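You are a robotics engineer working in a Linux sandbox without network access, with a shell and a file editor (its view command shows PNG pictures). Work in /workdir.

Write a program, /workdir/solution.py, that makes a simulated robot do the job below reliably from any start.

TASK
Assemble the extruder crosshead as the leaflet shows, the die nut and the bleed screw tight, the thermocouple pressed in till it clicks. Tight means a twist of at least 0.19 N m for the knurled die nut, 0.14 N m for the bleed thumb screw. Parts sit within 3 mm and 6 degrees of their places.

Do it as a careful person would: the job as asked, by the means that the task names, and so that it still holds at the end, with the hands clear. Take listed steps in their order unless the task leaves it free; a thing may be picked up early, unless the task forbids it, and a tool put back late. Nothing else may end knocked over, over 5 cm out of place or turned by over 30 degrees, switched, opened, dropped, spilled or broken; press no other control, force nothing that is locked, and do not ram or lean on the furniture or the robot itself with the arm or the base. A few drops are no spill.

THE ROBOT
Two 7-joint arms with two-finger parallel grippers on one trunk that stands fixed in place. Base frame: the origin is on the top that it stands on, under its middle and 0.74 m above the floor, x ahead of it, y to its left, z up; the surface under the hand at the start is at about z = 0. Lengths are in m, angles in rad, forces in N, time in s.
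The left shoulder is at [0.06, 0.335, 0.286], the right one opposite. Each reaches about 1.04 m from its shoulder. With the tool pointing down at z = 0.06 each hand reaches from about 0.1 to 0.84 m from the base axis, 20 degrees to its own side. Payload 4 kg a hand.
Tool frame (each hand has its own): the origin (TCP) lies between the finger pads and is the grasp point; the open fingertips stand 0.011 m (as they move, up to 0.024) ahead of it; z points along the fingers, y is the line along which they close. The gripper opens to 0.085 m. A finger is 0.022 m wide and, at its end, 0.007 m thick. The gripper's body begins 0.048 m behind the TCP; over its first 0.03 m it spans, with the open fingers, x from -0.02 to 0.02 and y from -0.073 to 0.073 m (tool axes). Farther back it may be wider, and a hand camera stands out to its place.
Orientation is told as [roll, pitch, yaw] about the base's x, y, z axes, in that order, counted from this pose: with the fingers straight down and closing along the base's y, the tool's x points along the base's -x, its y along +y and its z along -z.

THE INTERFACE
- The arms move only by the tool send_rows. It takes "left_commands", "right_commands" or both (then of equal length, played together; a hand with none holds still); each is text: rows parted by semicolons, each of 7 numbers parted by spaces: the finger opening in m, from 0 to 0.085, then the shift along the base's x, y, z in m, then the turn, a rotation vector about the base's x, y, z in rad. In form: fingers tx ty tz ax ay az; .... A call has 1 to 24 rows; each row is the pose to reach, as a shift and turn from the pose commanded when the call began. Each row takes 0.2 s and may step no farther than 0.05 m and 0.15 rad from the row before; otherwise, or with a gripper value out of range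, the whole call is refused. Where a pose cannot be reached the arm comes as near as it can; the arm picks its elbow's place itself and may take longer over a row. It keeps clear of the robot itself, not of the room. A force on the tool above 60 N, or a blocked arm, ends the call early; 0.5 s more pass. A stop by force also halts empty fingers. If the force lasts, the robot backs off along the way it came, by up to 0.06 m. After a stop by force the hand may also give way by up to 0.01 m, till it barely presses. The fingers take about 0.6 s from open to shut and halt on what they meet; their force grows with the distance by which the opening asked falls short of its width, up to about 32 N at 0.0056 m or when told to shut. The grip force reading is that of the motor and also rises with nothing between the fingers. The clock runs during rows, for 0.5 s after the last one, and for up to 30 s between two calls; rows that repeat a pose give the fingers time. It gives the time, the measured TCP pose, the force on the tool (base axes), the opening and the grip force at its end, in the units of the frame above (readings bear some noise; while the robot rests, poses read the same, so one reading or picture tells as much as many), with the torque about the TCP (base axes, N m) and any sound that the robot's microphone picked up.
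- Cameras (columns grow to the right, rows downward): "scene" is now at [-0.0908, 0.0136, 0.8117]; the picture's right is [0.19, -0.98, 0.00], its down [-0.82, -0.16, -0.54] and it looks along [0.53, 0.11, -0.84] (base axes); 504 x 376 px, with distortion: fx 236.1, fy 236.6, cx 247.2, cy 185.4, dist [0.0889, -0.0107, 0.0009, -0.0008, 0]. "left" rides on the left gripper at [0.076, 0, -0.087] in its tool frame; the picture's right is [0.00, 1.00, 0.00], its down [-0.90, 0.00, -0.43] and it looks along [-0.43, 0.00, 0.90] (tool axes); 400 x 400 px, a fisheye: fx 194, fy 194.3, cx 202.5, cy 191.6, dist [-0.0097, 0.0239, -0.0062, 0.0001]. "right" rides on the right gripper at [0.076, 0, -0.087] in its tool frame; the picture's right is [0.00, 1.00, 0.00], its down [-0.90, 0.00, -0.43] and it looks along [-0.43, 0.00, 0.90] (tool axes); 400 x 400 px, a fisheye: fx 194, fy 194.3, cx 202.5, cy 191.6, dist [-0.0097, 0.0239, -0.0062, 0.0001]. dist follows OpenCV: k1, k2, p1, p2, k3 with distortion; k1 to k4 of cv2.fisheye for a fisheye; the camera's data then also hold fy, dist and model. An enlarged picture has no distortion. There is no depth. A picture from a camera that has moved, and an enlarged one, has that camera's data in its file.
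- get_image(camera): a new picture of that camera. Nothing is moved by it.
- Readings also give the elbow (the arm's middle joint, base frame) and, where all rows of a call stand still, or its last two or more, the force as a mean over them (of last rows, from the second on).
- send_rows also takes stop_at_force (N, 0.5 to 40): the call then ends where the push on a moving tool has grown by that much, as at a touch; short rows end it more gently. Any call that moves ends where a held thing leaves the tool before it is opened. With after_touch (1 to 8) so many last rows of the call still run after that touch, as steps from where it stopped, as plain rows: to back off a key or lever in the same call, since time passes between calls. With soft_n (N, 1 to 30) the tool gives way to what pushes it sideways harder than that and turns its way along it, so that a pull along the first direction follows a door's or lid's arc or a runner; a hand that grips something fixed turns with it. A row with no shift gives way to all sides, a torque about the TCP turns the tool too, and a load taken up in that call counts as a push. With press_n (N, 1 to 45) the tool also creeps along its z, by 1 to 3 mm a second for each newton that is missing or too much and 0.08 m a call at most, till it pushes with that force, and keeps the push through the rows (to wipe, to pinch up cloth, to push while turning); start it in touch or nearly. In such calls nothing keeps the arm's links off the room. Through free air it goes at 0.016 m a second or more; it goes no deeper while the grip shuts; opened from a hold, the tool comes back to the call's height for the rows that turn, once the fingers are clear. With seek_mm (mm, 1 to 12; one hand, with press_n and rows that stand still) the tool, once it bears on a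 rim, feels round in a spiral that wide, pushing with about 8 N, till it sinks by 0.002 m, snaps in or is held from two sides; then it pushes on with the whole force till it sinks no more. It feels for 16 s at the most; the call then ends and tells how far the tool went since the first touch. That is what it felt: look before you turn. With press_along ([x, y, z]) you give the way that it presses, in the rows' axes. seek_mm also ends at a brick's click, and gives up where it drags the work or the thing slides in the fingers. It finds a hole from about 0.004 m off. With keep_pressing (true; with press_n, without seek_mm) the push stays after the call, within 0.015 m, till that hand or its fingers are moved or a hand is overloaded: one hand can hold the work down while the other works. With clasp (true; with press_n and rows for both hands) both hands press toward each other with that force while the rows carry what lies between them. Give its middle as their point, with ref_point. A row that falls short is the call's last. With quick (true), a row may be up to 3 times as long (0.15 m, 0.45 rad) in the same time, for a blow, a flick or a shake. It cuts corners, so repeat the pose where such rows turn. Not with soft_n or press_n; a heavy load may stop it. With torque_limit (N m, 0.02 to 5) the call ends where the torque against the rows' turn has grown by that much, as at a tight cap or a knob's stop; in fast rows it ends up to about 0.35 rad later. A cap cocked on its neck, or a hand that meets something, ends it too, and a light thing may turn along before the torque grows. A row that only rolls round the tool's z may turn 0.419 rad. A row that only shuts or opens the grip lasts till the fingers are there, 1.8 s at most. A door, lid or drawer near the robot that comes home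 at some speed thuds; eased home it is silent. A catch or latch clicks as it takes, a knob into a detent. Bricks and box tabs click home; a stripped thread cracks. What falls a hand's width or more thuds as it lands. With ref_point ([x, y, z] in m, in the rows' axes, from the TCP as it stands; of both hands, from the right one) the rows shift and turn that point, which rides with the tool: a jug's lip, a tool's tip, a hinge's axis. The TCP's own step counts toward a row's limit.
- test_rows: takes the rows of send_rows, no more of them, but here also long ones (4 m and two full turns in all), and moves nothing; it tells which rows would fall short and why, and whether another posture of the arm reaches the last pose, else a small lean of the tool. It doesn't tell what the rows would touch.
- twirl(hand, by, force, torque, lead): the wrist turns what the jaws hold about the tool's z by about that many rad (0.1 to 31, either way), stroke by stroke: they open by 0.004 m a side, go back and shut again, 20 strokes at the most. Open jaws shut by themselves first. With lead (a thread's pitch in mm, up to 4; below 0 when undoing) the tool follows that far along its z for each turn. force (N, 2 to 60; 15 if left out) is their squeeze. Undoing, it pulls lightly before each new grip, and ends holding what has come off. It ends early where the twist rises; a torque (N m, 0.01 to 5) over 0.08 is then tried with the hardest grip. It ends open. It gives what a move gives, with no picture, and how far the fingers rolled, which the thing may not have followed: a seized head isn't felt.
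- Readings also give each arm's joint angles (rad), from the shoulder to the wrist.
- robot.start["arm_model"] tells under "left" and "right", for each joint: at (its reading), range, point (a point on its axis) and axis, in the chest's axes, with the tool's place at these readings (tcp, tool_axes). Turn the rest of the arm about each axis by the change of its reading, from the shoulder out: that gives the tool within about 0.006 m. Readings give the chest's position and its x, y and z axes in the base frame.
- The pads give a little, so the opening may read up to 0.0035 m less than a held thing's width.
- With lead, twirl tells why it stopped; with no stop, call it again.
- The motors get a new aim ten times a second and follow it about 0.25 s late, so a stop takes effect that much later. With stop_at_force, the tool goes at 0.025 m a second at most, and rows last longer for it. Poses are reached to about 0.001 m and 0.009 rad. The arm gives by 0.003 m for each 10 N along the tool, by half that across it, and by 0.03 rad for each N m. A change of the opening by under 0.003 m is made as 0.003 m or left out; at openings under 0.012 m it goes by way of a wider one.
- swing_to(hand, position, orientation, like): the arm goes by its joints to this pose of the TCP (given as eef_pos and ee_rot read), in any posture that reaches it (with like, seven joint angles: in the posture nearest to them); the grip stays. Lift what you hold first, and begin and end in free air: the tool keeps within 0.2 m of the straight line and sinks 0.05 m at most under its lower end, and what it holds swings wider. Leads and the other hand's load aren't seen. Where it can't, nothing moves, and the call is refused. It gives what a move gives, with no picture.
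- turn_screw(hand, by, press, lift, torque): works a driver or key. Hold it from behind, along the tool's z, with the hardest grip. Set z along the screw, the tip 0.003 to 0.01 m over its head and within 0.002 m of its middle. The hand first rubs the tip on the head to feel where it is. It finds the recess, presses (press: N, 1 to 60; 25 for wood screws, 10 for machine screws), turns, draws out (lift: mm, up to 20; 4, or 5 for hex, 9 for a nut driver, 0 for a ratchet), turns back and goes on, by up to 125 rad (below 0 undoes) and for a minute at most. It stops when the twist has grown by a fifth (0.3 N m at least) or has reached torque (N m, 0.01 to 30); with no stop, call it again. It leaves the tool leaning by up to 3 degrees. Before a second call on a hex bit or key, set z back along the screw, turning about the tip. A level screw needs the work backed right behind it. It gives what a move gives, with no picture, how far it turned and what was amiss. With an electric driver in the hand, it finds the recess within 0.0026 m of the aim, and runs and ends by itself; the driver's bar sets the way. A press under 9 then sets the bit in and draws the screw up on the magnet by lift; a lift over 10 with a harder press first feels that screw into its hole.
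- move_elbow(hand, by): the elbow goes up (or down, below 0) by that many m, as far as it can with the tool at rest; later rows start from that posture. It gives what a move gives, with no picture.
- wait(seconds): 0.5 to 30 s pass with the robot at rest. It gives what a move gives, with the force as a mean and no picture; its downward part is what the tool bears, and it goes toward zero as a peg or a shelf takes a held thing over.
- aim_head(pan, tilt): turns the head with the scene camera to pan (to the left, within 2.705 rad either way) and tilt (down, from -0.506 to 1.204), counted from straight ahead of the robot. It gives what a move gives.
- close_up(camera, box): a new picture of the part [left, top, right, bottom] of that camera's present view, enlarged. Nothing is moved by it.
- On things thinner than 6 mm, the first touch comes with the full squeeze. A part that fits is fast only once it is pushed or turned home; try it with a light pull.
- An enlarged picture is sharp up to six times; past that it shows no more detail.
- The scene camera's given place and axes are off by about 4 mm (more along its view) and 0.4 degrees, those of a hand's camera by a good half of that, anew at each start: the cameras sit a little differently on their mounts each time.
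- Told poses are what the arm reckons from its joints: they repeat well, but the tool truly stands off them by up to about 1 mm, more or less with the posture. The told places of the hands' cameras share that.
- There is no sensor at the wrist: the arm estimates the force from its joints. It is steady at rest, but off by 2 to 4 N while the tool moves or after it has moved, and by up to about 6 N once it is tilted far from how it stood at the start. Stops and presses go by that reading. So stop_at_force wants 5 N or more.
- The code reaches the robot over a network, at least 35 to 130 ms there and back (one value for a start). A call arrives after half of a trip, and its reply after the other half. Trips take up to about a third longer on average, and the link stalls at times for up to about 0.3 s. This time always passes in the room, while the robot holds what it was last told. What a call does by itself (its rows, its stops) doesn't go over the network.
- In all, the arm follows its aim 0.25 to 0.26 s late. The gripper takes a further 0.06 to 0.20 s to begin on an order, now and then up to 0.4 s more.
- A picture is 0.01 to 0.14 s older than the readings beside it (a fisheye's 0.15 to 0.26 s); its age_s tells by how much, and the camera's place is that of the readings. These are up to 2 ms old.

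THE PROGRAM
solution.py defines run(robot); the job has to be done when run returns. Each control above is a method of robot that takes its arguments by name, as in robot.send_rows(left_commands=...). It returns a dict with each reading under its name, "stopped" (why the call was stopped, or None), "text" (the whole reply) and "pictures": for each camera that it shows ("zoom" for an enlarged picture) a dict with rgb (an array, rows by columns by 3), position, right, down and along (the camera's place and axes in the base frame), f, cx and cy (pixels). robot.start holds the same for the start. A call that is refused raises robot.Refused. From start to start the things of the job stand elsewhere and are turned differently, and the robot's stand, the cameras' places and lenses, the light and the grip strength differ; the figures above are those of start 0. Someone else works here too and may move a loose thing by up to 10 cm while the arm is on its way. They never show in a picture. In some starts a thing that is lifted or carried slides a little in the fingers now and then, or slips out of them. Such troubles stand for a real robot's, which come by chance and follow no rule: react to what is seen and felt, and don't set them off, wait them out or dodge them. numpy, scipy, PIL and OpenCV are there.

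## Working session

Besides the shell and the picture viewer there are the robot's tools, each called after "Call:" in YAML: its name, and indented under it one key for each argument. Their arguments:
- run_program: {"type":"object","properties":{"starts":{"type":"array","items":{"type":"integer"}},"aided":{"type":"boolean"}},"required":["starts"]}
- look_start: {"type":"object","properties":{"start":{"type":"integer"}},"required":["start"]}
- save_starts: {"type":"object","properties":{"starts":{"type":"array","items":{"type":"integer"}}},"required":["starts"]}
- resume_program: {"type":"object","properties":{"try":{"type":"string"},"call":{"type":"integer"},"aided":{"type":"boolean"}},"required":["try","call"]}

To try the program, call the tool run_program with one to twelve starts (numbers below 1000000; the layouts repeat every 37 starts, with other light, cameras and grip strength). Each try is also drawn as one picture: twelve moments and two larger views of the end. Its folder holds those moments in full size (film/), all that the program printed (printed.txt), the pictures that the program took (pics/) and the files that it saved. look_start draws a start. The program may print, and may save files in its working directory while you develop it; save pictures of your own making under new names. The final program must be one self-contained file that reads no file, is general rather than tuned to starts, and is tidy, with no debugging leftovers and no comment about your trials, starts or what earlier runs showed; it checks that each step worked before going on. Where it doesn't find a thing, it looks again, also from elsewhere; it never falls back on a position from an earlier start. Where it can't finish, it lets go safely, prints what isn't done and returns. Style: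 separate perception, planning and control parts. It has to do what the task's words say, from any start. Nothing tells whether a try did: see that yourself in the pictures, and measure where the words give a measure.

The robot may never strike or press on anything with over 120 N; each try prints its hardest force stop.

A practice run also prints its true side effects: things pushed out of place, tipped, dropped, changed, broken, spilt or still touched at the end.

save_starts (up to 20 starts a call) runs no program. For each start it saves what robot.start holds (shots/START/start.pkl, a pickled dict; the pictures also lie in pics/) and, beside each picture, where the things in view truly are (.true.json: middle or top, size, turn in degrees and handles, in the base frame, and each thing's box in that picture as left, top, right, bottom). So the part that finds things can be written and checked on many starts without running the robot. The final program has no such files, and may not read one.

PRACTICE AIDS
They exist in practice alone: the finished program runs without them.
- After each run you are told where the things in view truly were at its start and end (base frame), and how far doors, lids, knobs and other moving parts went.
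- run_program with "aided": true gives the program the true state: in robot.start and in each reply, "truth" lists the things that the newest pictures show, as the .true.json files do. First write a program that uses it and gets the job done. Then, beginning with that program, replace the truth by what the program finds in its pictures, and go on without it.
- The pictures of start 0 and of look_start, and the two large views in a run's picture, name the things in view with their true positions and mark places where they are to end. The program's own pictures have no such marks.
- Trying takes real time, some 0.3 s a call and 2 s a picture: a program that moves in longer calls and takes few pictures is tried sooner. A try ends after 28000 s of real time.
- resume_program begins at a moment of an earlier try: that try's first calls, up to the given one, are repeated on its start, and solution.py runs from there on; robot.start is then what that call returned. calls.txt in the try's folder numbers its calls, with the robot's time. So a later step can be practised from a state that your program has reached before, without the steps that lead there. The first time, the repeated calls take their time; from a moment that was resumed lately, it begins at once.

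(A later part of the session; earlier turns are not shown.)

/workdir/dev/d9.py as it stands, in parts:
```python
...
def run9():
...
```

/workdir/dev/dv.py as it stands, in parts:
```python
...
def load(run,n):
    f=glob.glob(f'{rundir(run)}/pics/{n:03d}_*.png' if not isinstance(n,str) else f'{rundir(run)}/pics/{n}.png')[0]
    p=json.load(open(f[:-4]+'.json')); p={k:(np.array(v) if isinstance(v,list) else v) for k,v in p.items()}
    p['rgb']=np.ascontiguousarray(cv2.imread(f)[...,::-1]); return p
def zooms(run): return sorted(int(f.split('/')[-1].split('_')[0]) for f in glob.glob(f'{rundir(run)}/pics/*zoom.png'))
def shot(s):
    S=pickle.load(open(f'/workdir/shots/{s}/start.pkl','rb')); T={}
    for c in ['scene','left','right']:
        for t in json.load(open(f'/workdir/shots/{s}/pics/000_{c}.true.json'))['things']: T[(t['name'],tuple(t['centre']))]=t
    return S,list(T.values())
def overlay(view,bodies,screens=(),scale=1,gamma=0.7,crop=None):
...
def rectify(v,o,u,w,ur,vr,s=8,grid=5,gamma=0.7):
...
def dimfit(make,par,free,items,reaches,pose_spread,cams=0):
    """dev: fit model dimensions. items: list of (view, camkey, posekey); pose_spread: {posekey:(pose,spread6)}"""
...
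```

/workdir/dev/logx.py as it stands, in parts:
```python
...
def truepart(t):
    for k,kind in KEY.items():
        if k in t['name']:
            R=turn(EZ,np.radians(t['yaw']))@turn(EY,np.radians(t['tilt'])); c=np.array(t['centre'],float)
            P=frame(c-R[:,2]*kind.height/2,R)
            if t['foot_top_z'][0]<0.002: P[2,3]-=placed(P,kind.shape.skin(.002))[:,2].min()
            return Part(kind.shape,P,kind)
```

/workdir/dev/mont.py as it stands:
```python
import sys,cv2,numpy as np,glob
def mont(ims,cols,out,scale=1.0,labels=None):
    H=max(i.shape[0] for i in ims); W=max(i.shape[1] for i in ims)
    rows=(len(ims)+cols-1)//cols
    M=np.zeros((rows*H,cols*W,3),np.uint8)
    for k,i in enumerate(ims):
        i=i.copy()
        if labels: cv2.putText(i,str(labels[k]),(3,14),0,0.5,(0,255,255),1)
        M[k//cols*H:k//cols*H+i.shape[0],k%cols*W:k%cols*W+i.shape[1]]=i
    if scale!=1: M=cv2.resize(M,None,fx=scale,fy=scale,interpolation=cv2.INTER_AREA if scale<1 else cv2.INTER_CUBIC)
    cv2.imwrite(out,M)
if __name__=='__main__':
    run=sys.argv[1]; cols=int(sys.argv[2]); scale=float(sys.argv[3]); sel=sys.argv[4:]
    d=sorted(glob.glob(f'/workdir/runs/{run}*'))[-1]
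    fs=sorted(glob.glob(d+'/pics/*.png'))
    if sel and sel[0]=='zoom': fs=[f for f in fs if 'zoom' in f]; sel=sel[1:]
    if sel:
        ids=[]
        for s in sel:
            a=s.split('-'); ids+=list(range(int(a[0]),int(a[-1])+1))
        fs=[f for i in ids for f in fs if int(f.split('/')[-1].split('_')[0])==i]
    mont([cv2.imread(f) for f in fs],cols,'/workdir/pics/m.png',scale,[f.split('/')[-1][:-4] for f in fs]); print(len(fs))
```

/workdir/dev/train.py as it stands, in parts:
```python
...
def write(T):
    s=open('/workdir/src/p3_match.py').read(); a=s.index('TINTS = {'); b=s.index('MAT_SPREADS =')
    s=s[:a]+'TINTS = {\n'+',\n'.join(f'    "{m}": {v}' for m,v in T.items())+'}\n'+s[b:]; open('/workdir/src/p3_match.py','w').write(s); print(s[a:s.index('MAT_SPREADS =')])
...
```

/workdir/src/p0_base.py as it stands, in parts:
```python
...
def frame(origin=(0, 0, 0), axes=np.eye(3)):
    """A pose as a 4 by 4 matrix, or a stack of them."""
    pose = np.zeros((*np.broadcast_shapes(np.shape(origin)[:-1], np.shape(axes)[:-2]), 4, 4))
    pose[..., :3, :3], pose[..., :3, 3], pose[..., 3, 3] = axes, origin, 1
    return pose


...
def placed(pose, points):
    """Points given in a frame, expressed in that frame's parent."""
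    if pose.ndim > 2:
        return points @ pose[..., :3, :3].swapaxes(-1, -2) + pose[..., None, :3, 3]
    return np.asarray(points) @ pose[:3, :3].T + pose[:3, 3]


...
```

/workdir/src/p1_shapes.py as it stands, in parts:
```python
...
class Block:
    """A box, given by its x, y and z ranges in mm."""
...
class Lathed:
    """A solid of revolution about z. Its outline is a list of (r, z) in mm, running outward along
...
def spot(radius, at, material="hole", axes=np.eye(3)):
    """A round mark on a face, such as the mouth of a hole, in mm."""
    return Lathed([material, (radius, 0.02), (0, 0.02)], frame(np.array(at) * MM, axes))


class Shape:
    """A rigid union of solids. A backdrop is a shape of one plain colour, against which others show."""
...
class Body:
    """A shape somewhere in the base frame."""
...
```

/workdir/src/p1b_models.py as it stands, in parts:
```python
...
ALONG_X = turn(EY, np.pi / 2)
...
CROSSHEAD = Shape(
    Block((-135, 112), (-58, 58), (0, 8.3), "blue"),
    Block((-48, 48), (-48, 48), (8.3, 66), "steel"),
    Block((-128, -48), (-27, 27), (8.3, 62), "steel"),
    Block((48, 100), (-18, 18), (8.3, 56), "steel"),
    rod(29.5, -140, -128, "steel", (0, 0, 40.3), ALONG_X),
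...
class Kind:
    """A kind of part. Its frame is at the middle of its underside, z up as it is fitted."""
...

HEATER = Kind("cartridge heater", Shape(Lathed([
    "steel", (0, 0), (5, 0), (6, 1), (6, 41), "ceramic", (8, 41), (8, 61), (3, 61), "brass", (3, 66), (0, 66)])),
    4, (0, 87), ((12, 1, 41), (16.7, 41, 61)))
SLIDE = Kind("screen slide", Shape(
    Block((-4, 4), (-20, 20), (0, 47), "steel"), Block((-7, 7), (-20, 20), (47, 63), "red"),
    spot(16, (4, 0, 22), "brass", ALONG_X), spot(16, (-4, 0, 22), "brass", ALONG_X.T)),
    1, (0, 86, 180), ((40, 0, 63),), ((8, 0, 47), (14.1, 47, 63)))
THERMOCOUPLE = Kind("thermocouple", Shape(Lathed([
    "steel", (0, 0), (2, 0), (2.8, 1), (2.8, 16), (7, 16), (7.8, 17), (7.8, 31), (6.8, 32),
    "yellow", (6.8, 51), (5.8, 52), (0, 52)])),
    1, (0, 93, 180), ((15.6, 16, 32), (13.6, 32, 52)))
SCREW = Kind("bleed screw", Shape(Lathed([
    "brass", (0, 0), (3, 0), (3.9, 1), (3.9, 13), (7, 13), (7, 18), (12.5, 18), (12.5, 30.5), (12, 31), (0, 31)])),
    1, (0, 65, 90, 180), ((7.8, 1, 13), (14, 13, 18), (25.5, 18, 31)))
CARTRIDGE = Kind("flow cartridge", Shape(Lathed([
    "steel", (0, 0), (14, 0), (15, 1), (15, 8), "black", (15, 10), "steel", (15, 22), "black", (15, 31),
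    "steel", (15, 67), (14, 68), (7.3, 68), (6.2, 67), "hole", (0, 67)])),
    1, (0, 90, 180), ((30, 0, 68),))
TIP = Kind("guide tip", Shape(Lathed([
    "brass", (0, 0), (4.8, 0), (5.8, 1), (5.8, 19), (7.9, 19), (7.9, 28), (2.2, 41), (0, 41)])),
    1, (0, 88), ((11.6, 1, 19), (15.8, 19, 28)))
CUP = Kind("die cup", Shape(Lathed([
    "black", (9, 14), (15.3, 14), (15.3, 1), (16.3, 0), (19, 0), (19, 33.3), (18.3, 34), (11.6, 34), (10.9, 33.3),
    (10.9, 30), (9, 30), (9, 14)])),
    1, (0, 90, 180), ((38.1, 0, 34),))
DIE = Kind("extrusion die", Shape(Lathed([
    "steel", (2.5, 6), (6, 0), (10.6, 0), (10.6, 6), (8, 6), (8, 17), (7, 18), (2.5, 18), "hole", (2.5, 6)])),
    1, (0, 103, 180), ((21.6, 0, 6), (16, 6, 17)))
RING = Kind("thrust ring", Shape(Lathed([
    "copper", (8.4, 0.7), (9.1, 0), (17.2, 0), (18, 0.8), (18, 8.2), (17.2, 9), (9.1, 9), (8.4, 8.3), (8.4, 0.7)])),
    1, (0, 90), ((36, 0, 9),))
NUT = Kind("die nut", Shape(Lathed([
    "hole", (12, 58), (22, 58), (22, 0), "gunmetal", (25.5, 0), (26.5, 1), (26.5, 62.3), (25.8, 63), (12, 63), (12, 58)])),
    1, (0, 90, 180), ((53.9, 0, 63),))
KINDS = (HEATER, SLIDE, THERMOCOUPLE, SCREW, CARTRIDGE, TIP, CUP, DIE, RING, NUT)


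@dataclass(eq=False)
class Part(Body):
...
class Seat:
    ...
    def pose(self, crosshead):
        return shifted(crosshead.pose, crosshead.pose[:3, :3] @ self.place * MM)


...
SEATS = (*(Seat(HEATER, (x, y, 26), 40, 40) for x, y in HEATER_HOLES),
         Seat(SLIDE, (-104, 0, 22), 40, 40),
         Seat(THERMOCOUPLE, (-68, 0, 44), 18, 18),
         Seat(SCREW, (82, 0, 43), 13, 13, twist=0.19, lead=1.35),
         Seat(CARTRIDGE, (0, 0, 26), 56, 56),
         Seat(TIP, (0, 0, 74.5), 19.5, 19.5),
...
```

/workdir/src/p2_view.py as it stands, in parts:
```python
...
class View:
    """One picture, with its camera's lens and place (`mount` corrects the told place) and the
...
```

View /workdir/pics/m.png

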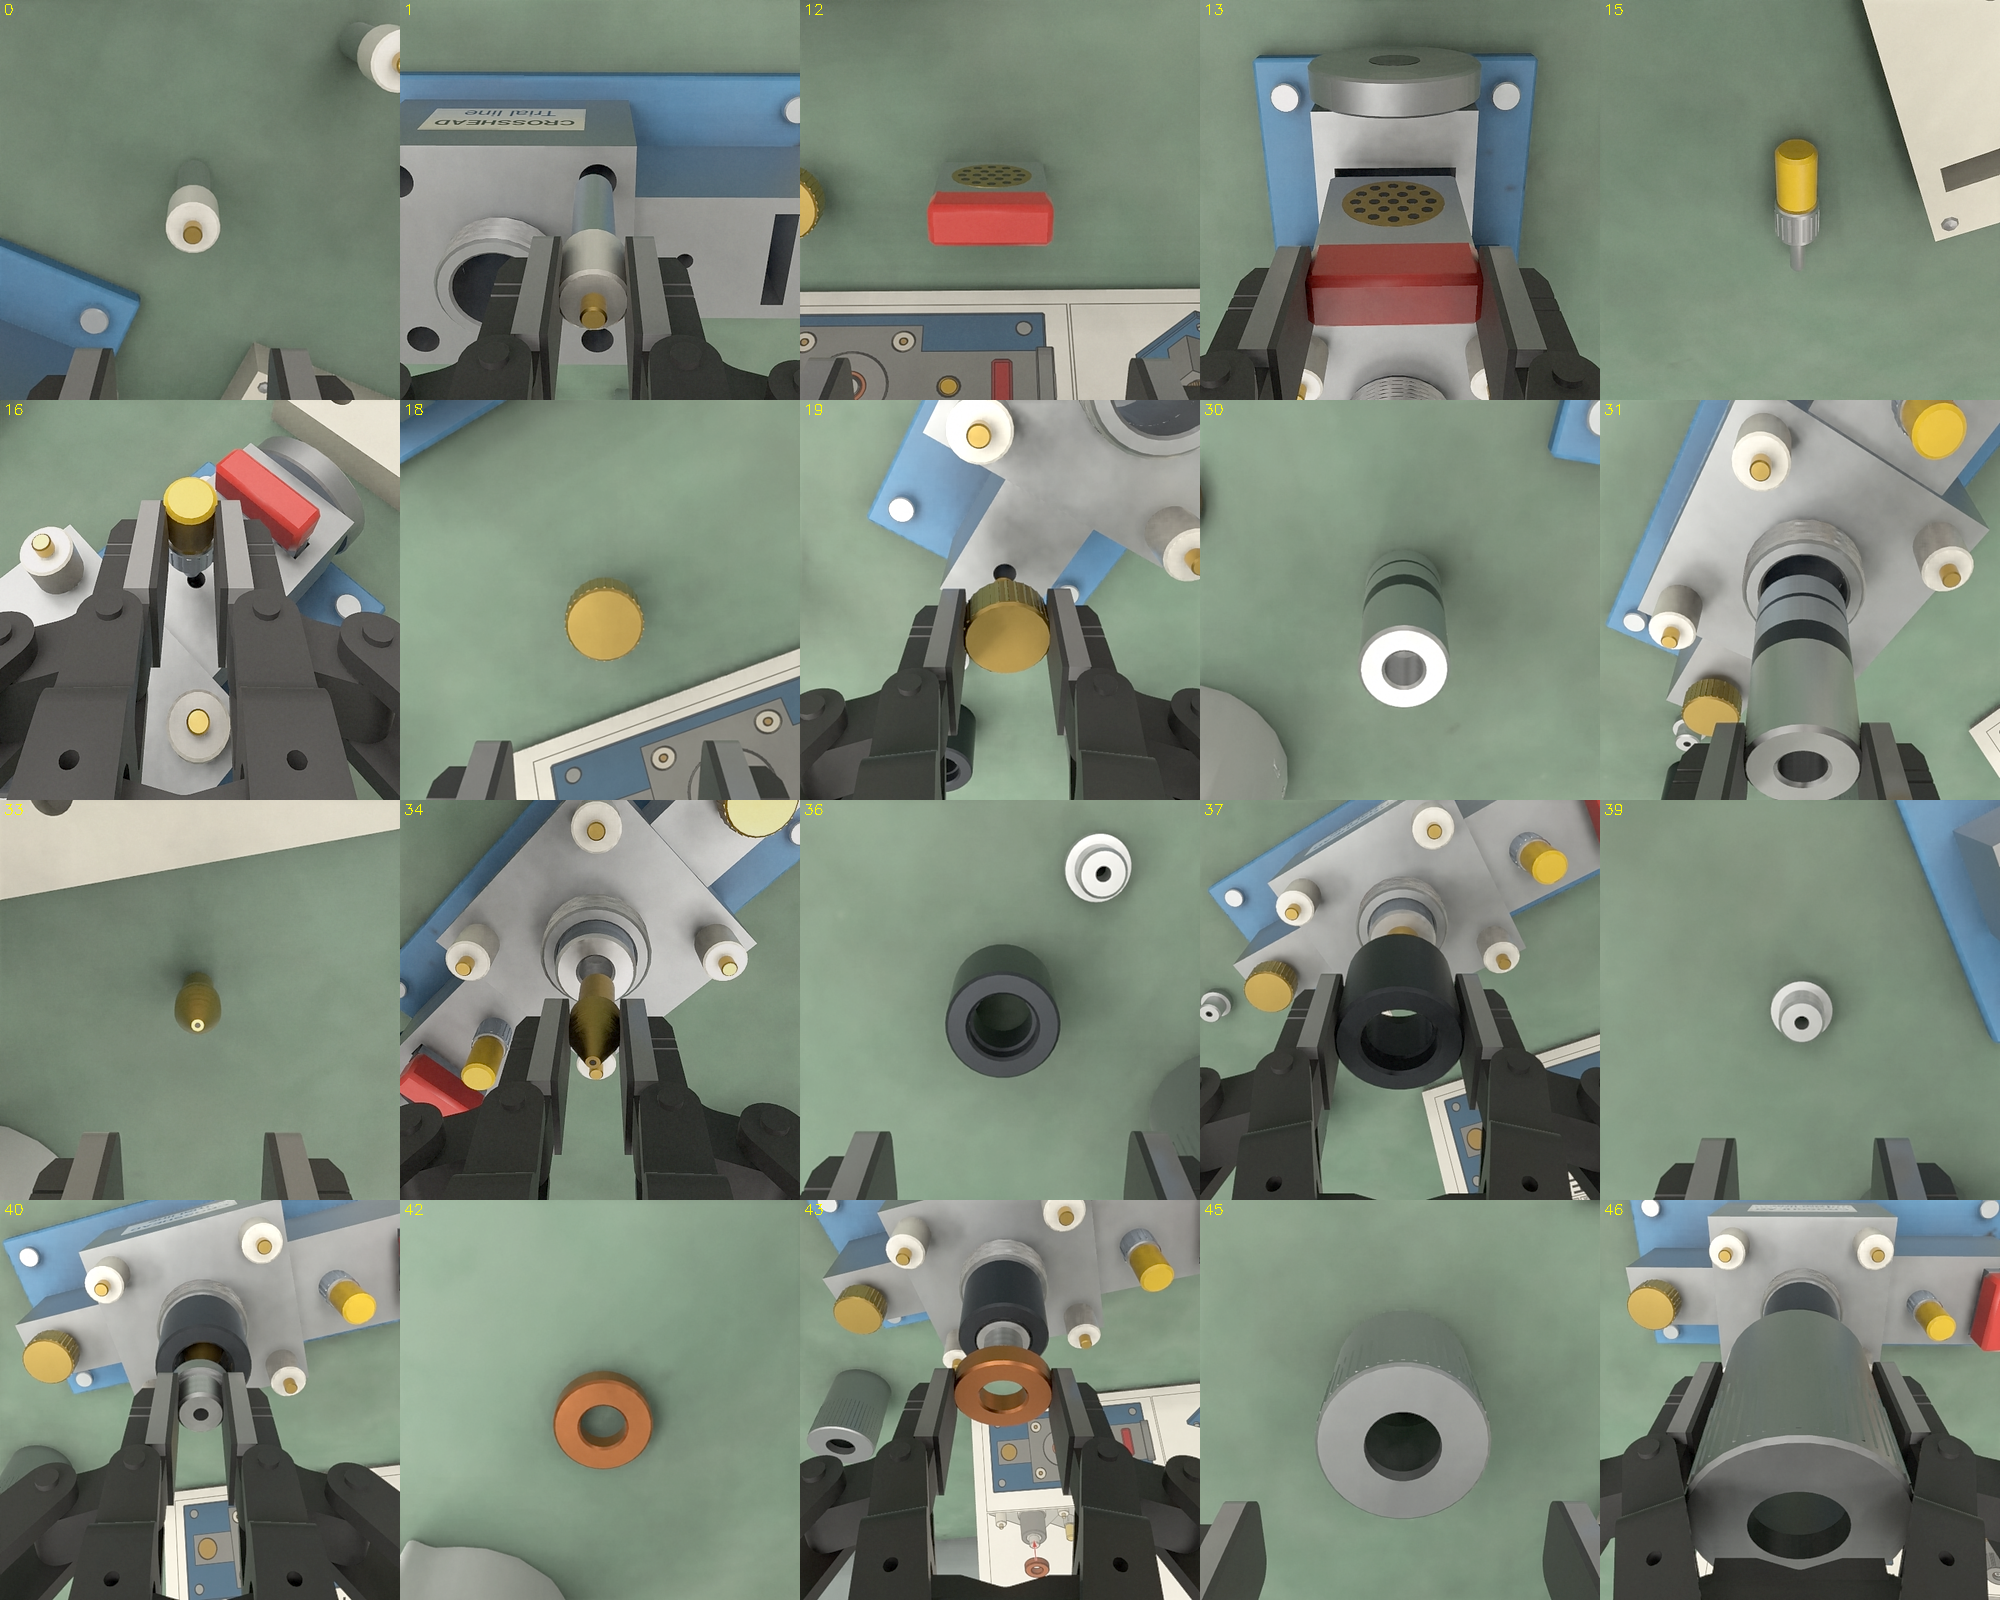

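```bash
cd /workdir; python3 dev/mont.py 007_start5 8 0.55 zoom; ls runs/007_start5 runs/006_start5; cat runs/007_start5/solution.py | tail -45
```

```text
44
runs/006_start5:
calls.txt
film
film.png
log.txt
pics
printed.txt
solution.py

runs/007_start5:
calls.txt
film
film.png
log.txt
pics
printed.txt
solution.py
                r=b.swing(h,p,R,like=[float(x) for x in q]); log('like',q.round(2),r[h+'_joint angles']); return True
            except robot.Refused as e: log('refused',e)
        log('NO WAY',len(best)); return False
    def view(h,X,dist,az,el):
        p,R=look_pose(X,dist,np.radians(az),np.radians(el)); d=R@CAMA
        return go(h,[(X+rot(d,a)@(p-X),rot(d,a)@R) for a in np.arange(4)*np.pi/2])
    def show(h,t,gz,yaw,op):
        o='left' if h=='right' else 'right'; sg=1 if o=='left' else -1
        c=np.array(t['centre']); R=down(yaw); log('PART',t['name'])
        go(h,[([c[0],c[1],0.2],R)])
        b.move(h,[c[0],c[1],0.12],g=op)
        b.zoom(h,c,0.075)
        b.move(h,[c[0],c[1],gz],step=0.03)
        b.move(h,[c[0],c[1],gz],g=0.0,hold=1)
        b.move(h,[c[0],c[1],0.2])
        S=np.array([0.32,-0.03*sg,0.34]); Cc=S+[0,0,c[2]-gz]
        go(h,[(S,down(np.radians(90))),(S,down(np.radians(-90)))])
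        b.zoom(h,Cc,0.08)
        if not show.ready: show.ready=view(o,Cc+[0,0,0],0.20,-sg*90,0)
        b.zoom(o,Cc,0.085)
        R2=rot(EX,sg*np.radians(55))@b.cmd[h][1]
        b.move(h,Cc+rot(EX,sg*np.radians(55))@(S-Cc),R2)
        b.zoom(o,Cc,0.075)
        go(h,[([c[0],c[1],0.2],R)])
        b.move(h,[c[0],c[1],gz+0.0005],step=0.03)
        b.move(h,[c[0],c[1],gz+0.0005],g=op,hold=1)
        b.move(h,[c[0],c[1],0.2])
    show.ready=False
    b.swing('left',[0.3,0.3,0.3],down(0))
    for name,gz,yaw,op in [('nut',0.055,0,0.08),('cup',0.027,0.0,0.06),('extrusion',0.022,1.3,0.04),('flow',0.064,0,0.05),('slide',0.062,np.radians(84),0.04),('screw',0.034,0,0.05)]:
        show('right',truth(T,name)[0],gz,yaw,op)
    S=np.array([0.32,-0.10,0.24])
    for yaw,g in [(90,0.085),(90,0.04),(90,0.0),(0,0.0)]:
        go('right',[(S,down(np.radians(yaw)))]); b.move('right',S,g=g,hold=2)
        b.zoom('left',S+[0,0,0.08],0.26)
        b.zoom('left',S+[0,0,0.02],0.11,False)
    b.move('right',S,g=0.085,hold=2)
    b.call('get_image',camera='left')
    go('left',[([0.3,0.3,0.3],down(0))])
    go('right',[([0.3,-0.3,0.3],down(0))]); show.ready=False
    show('left',truth(T,'heater')[1],0.062,0,0.04)
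    show('left',truth(T,'thermo')[0],0.021,np.radians(66),0.04)
    show('left',truth(T,'tip')[0],0.036,np.radians(-60),0.04)
    for X in ([0,0,0.1],[0,0,0.4]):
        view('left',np.array(X),0.45,200,10); b.call('get_image',camera='left')
```

View /workdir/pics/m.png

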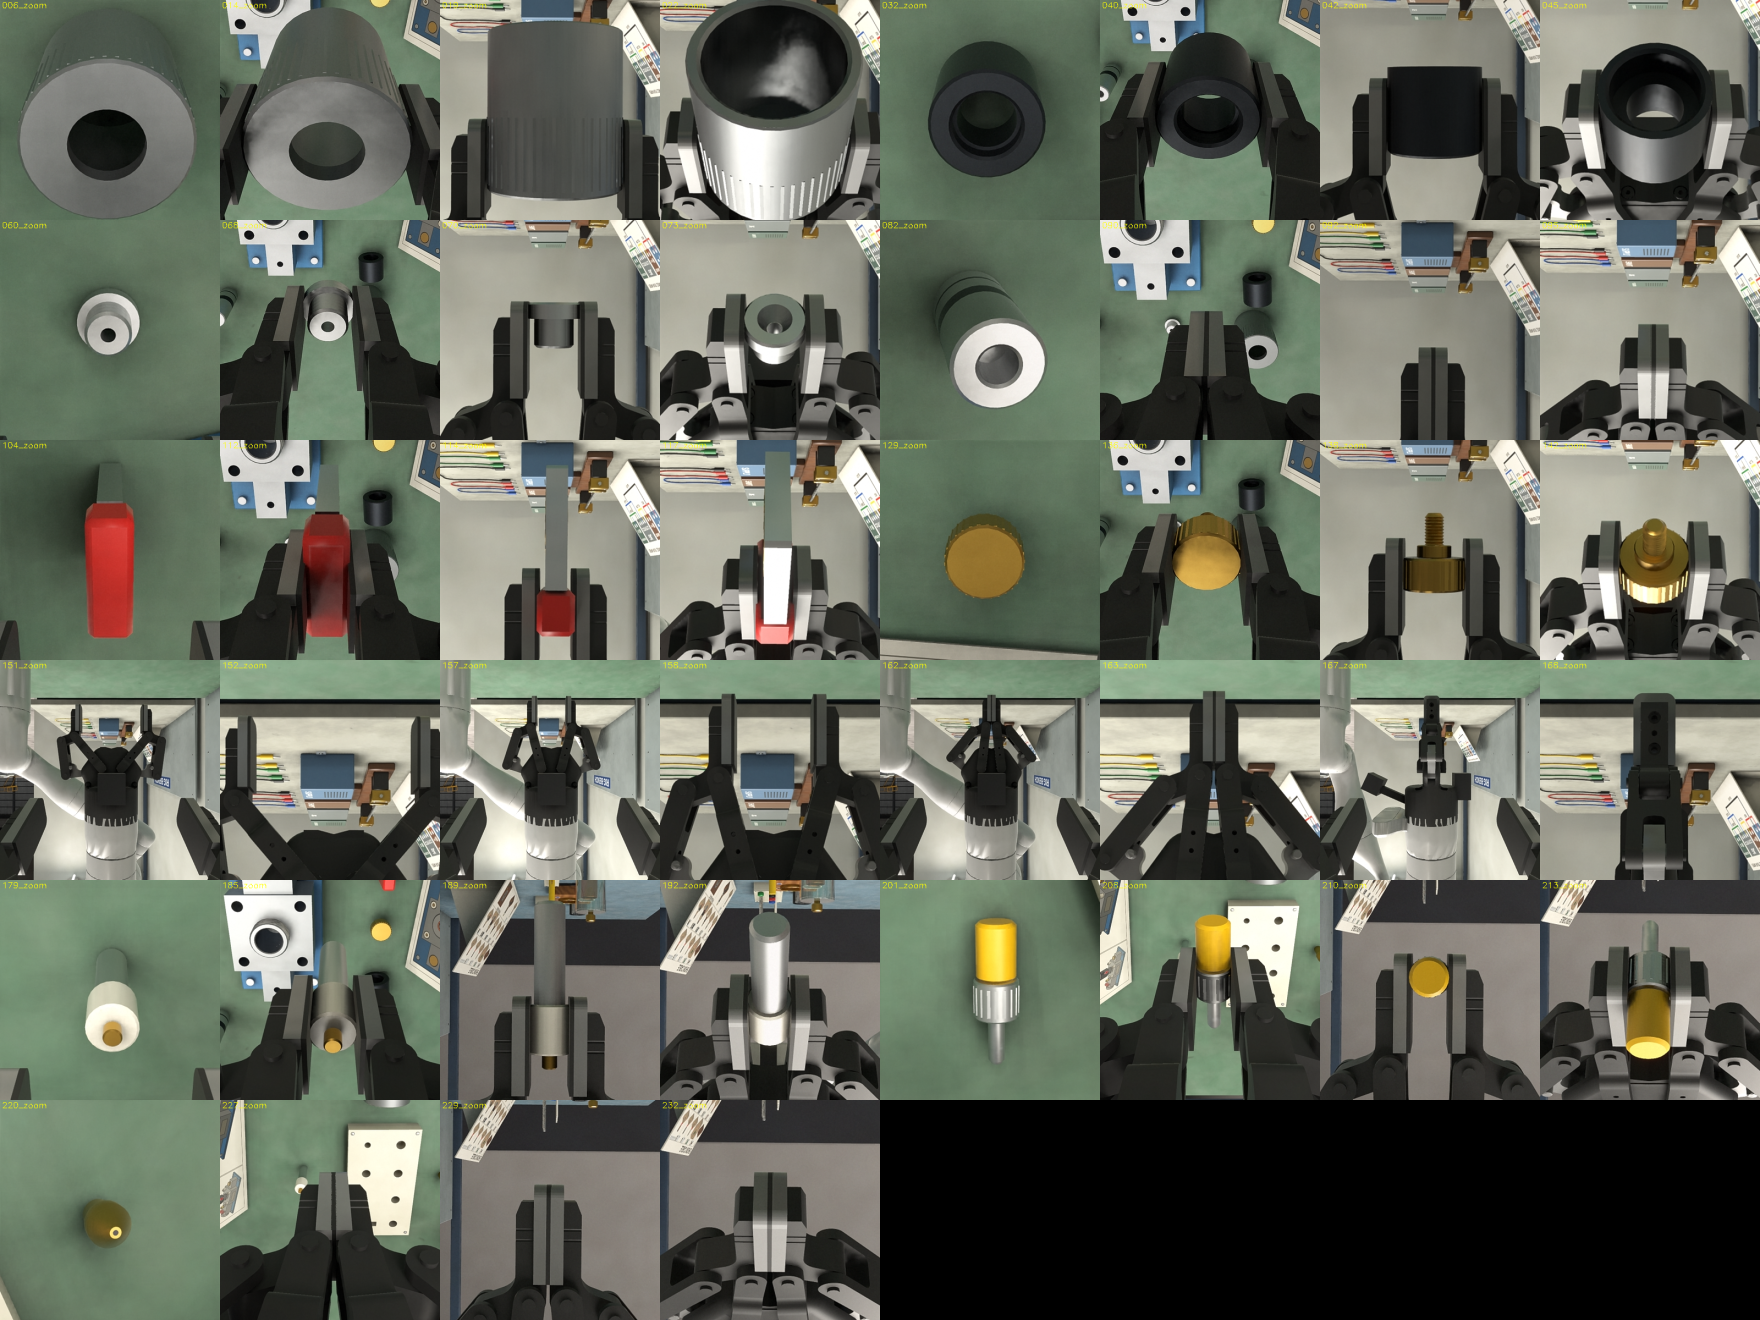

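```bash
cd /workdir/dev; export OMP_NUM_THREADS=1 OPENBLAS_NUM_THREADS=1; cat > t11.py <<'E'
from d9 import *
V=run9(); X,M=pickle.load(open('m9.pkl','rb')); XB=Body(CROSSHEAD,X)
for v in V: v.told=v.told@M[v.h]; v.pose=v.told
fitted=[Part(s.kind.shape,s.pose(XB),s.kind) for s in SEATS]
def L(f): return lambda p: Shape(Lathed(f(type('P',(),p))))
models={
'heater':(HEATER,[0,3,6,9],L(lambda p:["steel",(0,0),(p.r-1,0),(p.r,1),(p.r,p.z1),"ceramic",(p.R,p.z1),(p.R,p.z2),(p.q,p.z2),"brass",(p.q,p.z3-.4),(p.q-.4,p.z3),(0,p.z3)]),dict(r=6,z1=41,R=8.3,z2=61,q=3,z3=66)),
'slide':(SLIDE,[12],lambda p:Shape(Block((-p['t'],p['t']),(-p['w'],p['w']),(0,p['z1']),"steel"),Block((-p['T'],p['T']),(-p['W'],p['W']),(p['z1'],p['z2']),"red"),spot(p['r'],(p['t'],0,p['zc']),"brass",ALONG_X),spot(p['r'],(-p['t'],0,p['zc']),"brass",ALONG_X.T)),dict(t=4,w=20,z1=47,T=7,W=20,z2=63,r=15,zc=18)),
'thermo':(THERMOCOUPLE,[15],L(lambda p:["steel",(0,0),(p.r-.8,0),(p.r,1),(p.r,16),(p.R-.8,16),(p.R,17),(p.R,p.z1-1),(p.y,p.z1),"yellow",(p.y,p.z2-1),(p.y-1,p.z2),(0,p.z2)]),dict(r=2.8,R=7.8,z1=32,y=7,z2=52)),
'screw':(SCREW,[18],L(lambda p:["brass",(0,0),(3,0),(3.9,1),(3.9,13),(7,13),(7,p.z1),(p.R,p.z1),(p.R,p.z2-.6),(p.c,p.z2),(0,p.z2)]),dict(z1=18,R=12.8,c=12,z2=31)),
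'cart':(CARTRIDGE,[30],L(lambda p:["steel",(0,0),(p.R-1,0),(p.R,1),(p.R,p.a),"black",(p.R,p.b),"steel",(p.R,p.c),"black",(p.R,p.d),"steel",(p.R,p.z-1),(p.e,p.z),(p.f,p.z),(p.g,p.z-1),"hole",(0,p.z-1)]),dict(R=15,a=13,b=15,c=27,d=36,z=68,e=14,f=7.3,g=6.2)),
'tip':(TIP,[33],L(lambda p:["brass",(0,0),(p.r-1,0),(p.r,1),(p.r,p.a),(p.R,p.a),(p.R,p.b),(p.t,p.z),(0,p.z)]),dict(r=5.8,a=19,R=7.9,b=28,t=2.2,z=40)),
'cup':(CUP,[36],L(lambda p:["black",(p.i,12),(15.3,12),(15.3,1),(16.3,0),(p.R,0),(p.R,p.z-.7),(p.c,p.z),(p.e,p.z),(p.f,p.z-.7),(p.f,p.d),(p.i,p.d),(p.i,12)]),dict(i=9,R=19,z=34,c=18.3,e=11.6,f=10.9,d=28)),
'die':(DIE,[39],L(lambda p:["steel",(p.h,6),(6,0),(p.R,0),(p.R,p.a),(p.r,p.a),(p.r,p.z-1),(p.c,p.z),(p.h,p.z),"hole",(p.h,6)]),dict(h=2.5,R=11,a=6,r=8,z=18,c=7)),
'ring':(RING,[42],L(lambda p:["copper",(p.i,.7),(p.j,0),(p.c,0),(p.R,.8),(p.R,p.z-.8),(p.c,p.z),(p.j,p.z),(p.i,p.z-.7),(p.i,.7)]),dict(i=8.4,j=9.1,c=17.2,R=18,z=9)),
'nut':(NUT,[45],L(lambda p:["hole",(p.i,p.d),(22,p.d),(22,0),"gunmetal",(p.R-1,0),(p.R,1),(p.R,p.z-.7),(p.c,p.z),(p.i,p.z),(p.i,p.d)]),dict(i=12,d=58,R=26.7,z=63,c=25.8))}
ims=[]
for name in sys.argv[1:]:
    kind,firsts,make,par=models[name]; items=[]; ps={}
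    for f in firsts:
        n=[0,3,6,9,12,15,18,30,33,36,39,42,45].index(f); last={18:29,45:56}.get(f,f+2)
        for j,i in enumerate((f,f+1,last)):
            v=V[i]; P=truepart(v.t).pose
            if j==2: P=frame(P[:3,3],fitted[n].pose[:3,:3]); P[2,3]=fitted[n].pose[2,3]
            v.screens=[XB]+fitted[:n]
            ps[i]=(P,[.001,.001,(1e-5 if kind is not THERMOCOUPLE else .001),1e-4,1e-4,.03] if j!=1 else [.001,.001,.0004,.02,.02,.03]); items.append((v,None,i))
    par,poses,_=dimfit(make,par,list(par),items,[.002,.0015,.001,.0007,.0005,.0003,.0003],ps)
    ims+=[overlay(v,[Body(make(par),poses[k])],v.screens,scale=3,crop=320) for v,_,k in items[:3]]
    pickle.dump(poses,open(f'/tmp/pose9_{name}.pkl','wb'))
mont(ims,6,'/workdir/pics/m.png')
E
python3 t11.py heater slide thermo screw cart tip cup die ring nut
```

```text
rms px 0.1888264097870841 r=6.17(0.05) z1=41.33(0.40) R=8.48(0.04) z2=59.33(0.39) q=2.89(0.04) z3=66.10(0.40)
rms px 0.1923616209227032 t=4.05(0.32) w=19.96(0.09) z1=48.15(0.77) T=6.87(0.08) W=19.55(0.14) z2=61.35(0.73) r=14.94(0.11) zc=19.12(0.38)
rms px 0.5406225538442989 r=2.66(0.37) R=7.76(0.14) z1=32.52(0.61) y=7.05(0.07) z2=52.14(0.61)
rms px 0.38614133986472216 z1=18.29(0.73) R=12.35(0.14) c=12.60(0.10) z2=30.97(0.62)
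rms px 0.19978500752793493 R=14.96(0.07) a=12.11(0.42) b=13.98(0.42) c=26.26(0.40) d=34.91(0.41) z=68.14(0.36) e=13.80(0.07) f=7.15(0.09) g=6.18(0.10)
rms px 0.22417621506289212 r=5.98(0.17) a=19.33(0.78) R=7.89(0.09) b=28.28(0.69) t=2.04(0.12) z=40.56(0.70)
rms px 0.15560427602222834 i=9.98(0.13) R=18.82(0.09) z=33.15(0.31) c=18.92(0.07) e=11.19(0.08) f=11.48(0.13) d=27.93(0.37)
rms px 0.1549264315585144 h=2.31(0.13) R=11.09(0.11) a=6.41(0.57) r=7.95(0.09) z=18.16(0.53) c=7.03(0.10)
rms px 0.17157237113360754 i=8.37(0.11) j=9.22(0.07) c=17.15(0.08) R=18.00(0.08) z=8.74(0.19)
rms px 0.2498777496548852 i=11.84(0.07) d=57.01(0.41) R=27.05(0.09) z=63.00(0.35) c=25.93(0.09)
```

View /workdir/pics/m.png

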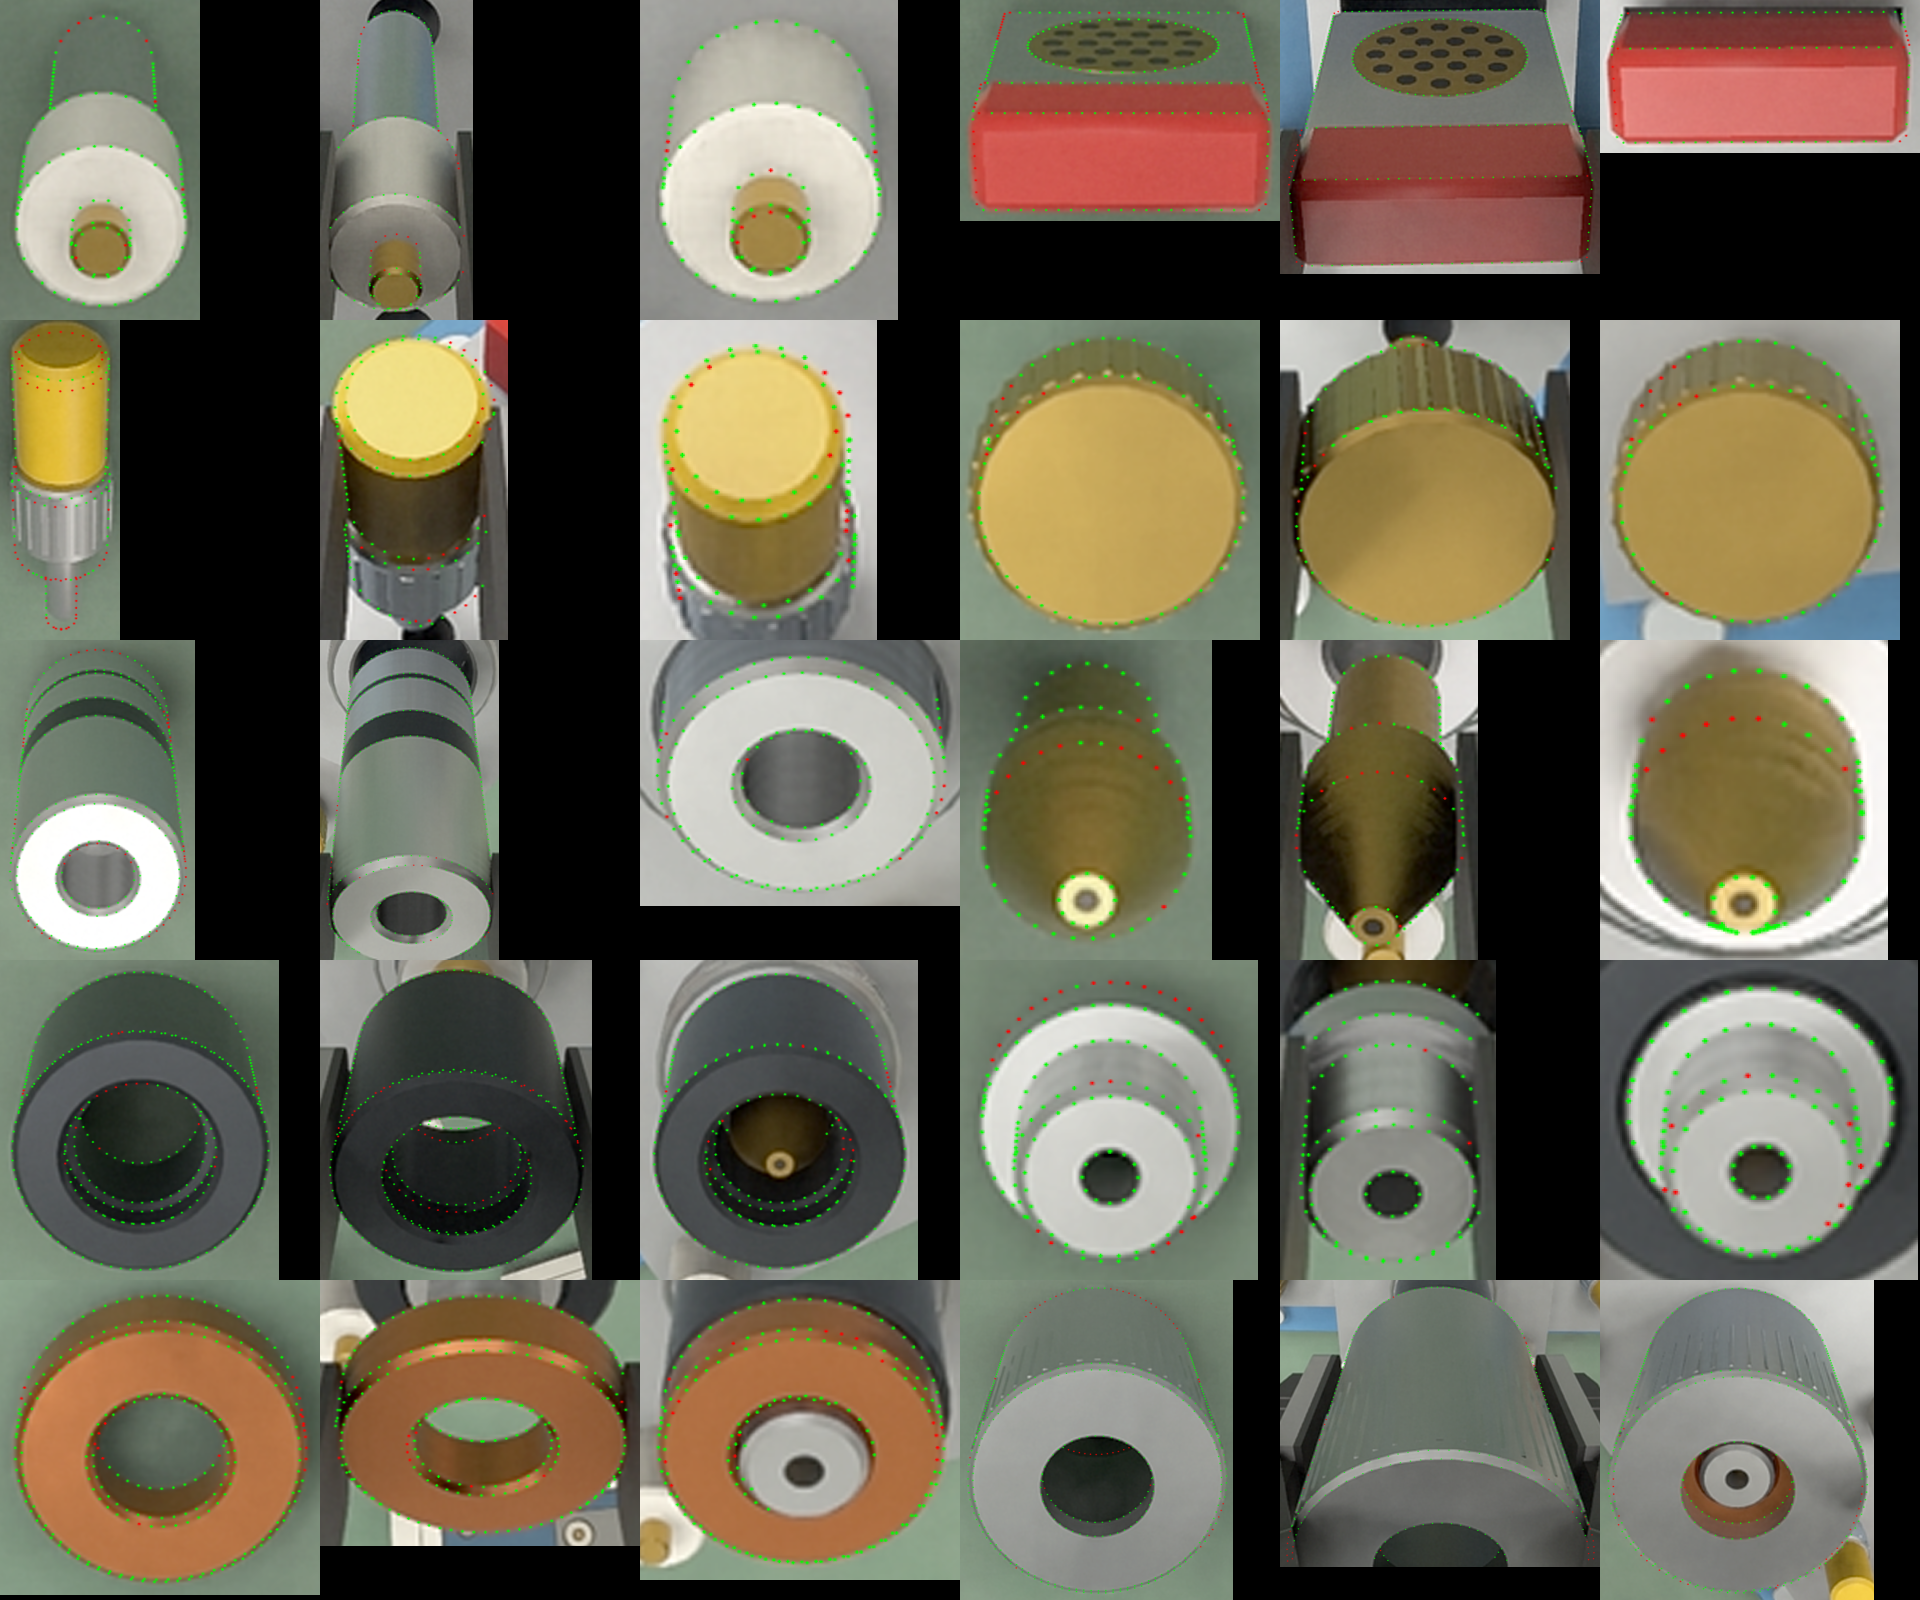

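```bash
cd /workdir; cp -r src src_v1; python3 - <<'E'
import re
s=open('src/p1b_models.py').read()
a=s.index('HEATER = Kind('); b=s.index('KINDS = (')
s=s[:a]+'''HEATER = Kind("cartridge heater", Shape(Lathed([
    "steel", (0, 0), (5.1, 0), (6.1, 1), (6.1, 41), "ceramic", (8.4, 41), (8.4, 59.5), (7.9, 60), (2.9, 60),
    "brass", (2.9, 65.6), (2.5, 66), (0, 66)])),
    4, (0, 87), ((12, 1, 41), (16.7, 41, 60)))
SLIDE = Kind("screen slide", Shape(
    Block((-4, 4), (-20, 20), (0, 47), "steel"), Block((-5.3, 5.3), (-18.3, 18.3), (47, 63), "red"),
    Block((-7, 7), (-18.3, 18.3), (48.5, 61.3), "red"), Block((-5.3, 5.3), (-20, 20), (48.5, 61.3), "red"),
    spot(15, (4, 0, 19), "brass", ALONG_X), spot(15, (-4, 0, 19), "brass", ALONG_X.T)),
    1, (0, 86, 180), ((40, 0, 63),), ((8, 0, 47), (14.1, 47, 63)))
THERMOCOUPLE = Kind("thermocouple", Shape(Lathed([
    "steel", (0, 0), (2, 0), (2.8, 1), (2.8, 16), (7, 16), (7.8, 17), (7.8, 31), (7, 32),
    "yellow", (7, 51), (6, 52), (0, 52)])),
    1, (0, 93, 180), ((15.6, 16, 32), (14.1, 32, 52)))
SCREW = Kind("bleed screw", Shape(Lathed([
    "brass", (0, 0), (3, 0), (3.9, 1), (3.9, 13), (7, 13), (7, 18), (12.6, 18), (12.6, 30.4), (12, 31), (0, 31)])),
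    1, (0, 65, 90, 180), ((7.8, 1, 13), (14, 13, 18), (25.8, 18, 31)))
CARTRIDGE = Kind("flow cartridge", Shape(Lathed([
    "steel", (0, 0), (14, 0), (15, 1), (15, 12), "black", (15, 14), "steel", (15, 26.2), "black", (15, 35),
    "steel", (15, 67), (13.9, 68), (7.2, 68), (6.2, 67), "hole", (0, 67)])),
    1, (0, 90, 180), ((30, 0, 68),))
TIP = Kind("guide tip", Shape(Lathed([
    "brass", (0, 0), (4.9, 0), (5.9, 1), (5.9, 19), (7.9, 19), (7.9, 28), (2, 40.3), (0, 40.3)])),
    1, (0, 88), ((11.8, 1, 19), (15.8, 19, 28)))
CUP = Kind("die cup", Shape(Lathed([
    "black", (10, 12), (15.3, 12), (15.3, 1), (16.3, 0), (19, 0), (19, 33.2), (18.2, 34), (12, 34), (11.3, 33.2),
    (11.3, 28), (10, 28), (10, 12)])),
    1, (0, 90, 180), ((38.1, 0, 34),))
DIE = Kind("extrusion die", Shape(Lathed([
    "steel", (2.4, 6), (6, 0), (11, 0), (11, 6), (8, 6), (8, 17), (7, 18), (2.4, 18), "hole", (2.4, 6)])),
    1, (0, 103, 180), ((21.8, 0, 6), (16, 6, 17)))
RING = Kind("thrust ring", Shape(Lathed([
    "copper", (8.4, 0.8), (9.2, 0), (17.2, 0), (18, 0.8), (18, 8.2), (17.2, 9), (9.2, 9), (8.4, 8.2), (8.4, 0.8)])),
    1, (0, 90), ((36, 0, 9),))
NUT = Kind("die nut", Shape(Lathed([
    "hole", (11.9, 57), (22, 57), (22, 0), "gunmetal", (26, 0), (27, 1), (27, 62.2), (26, 63), (11.9, 63),
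    (11.9, 57)])),
    1, (0, 90, 180), ((53.9, 0, 63),))
'''+s[b:]
open('src/p1b_models.py','w').write(s)
E
cd dev; export OMP_NUM_THREADS=1 OPENBLAS_NUM_THREADS=1; cat > t12.py <<'E'
from d9 import *
par,poses,mounts=pickle.load(open('/tmp/xh2.pkl','rb')); print(poses.keys(),mounts.keys())
r=list(poses)[0]; P=poses[r]; z=zooms(r); ims=[]
for n in z[:15:2][:6]:
    v=View(load(r,n)); v.pose=v.told@mounts[[k for k in mounts if k is not None and r in str(k)][0]] if any(r in str(k) for k in mounts) else v.told
    ims.append(rectify(v,placed(P,[0,0,.011]),P[:3,0],P[:3,1],(-150,120),(-70,70),s=3,grid=10))
mont(ims,2,'/workdir/pics/m.png')
S,T=shot(5); print(S['arm_model']['left']['range'])
E
python3 t12.py
```

```text
dict_keys(['008_start5', '008_start42', '008_start79']) dict_keys(['008_start42', '008_start5', '008_start79', None])
[[-3.05433, 3.05433], [-2.19911, 2.19911], [-3.05433, 3.05433], [0.03491, 2.53073], [-3.05433, 3.05433], [-2.04204, 2.04204], [-3.05433, 3.05433]]
```

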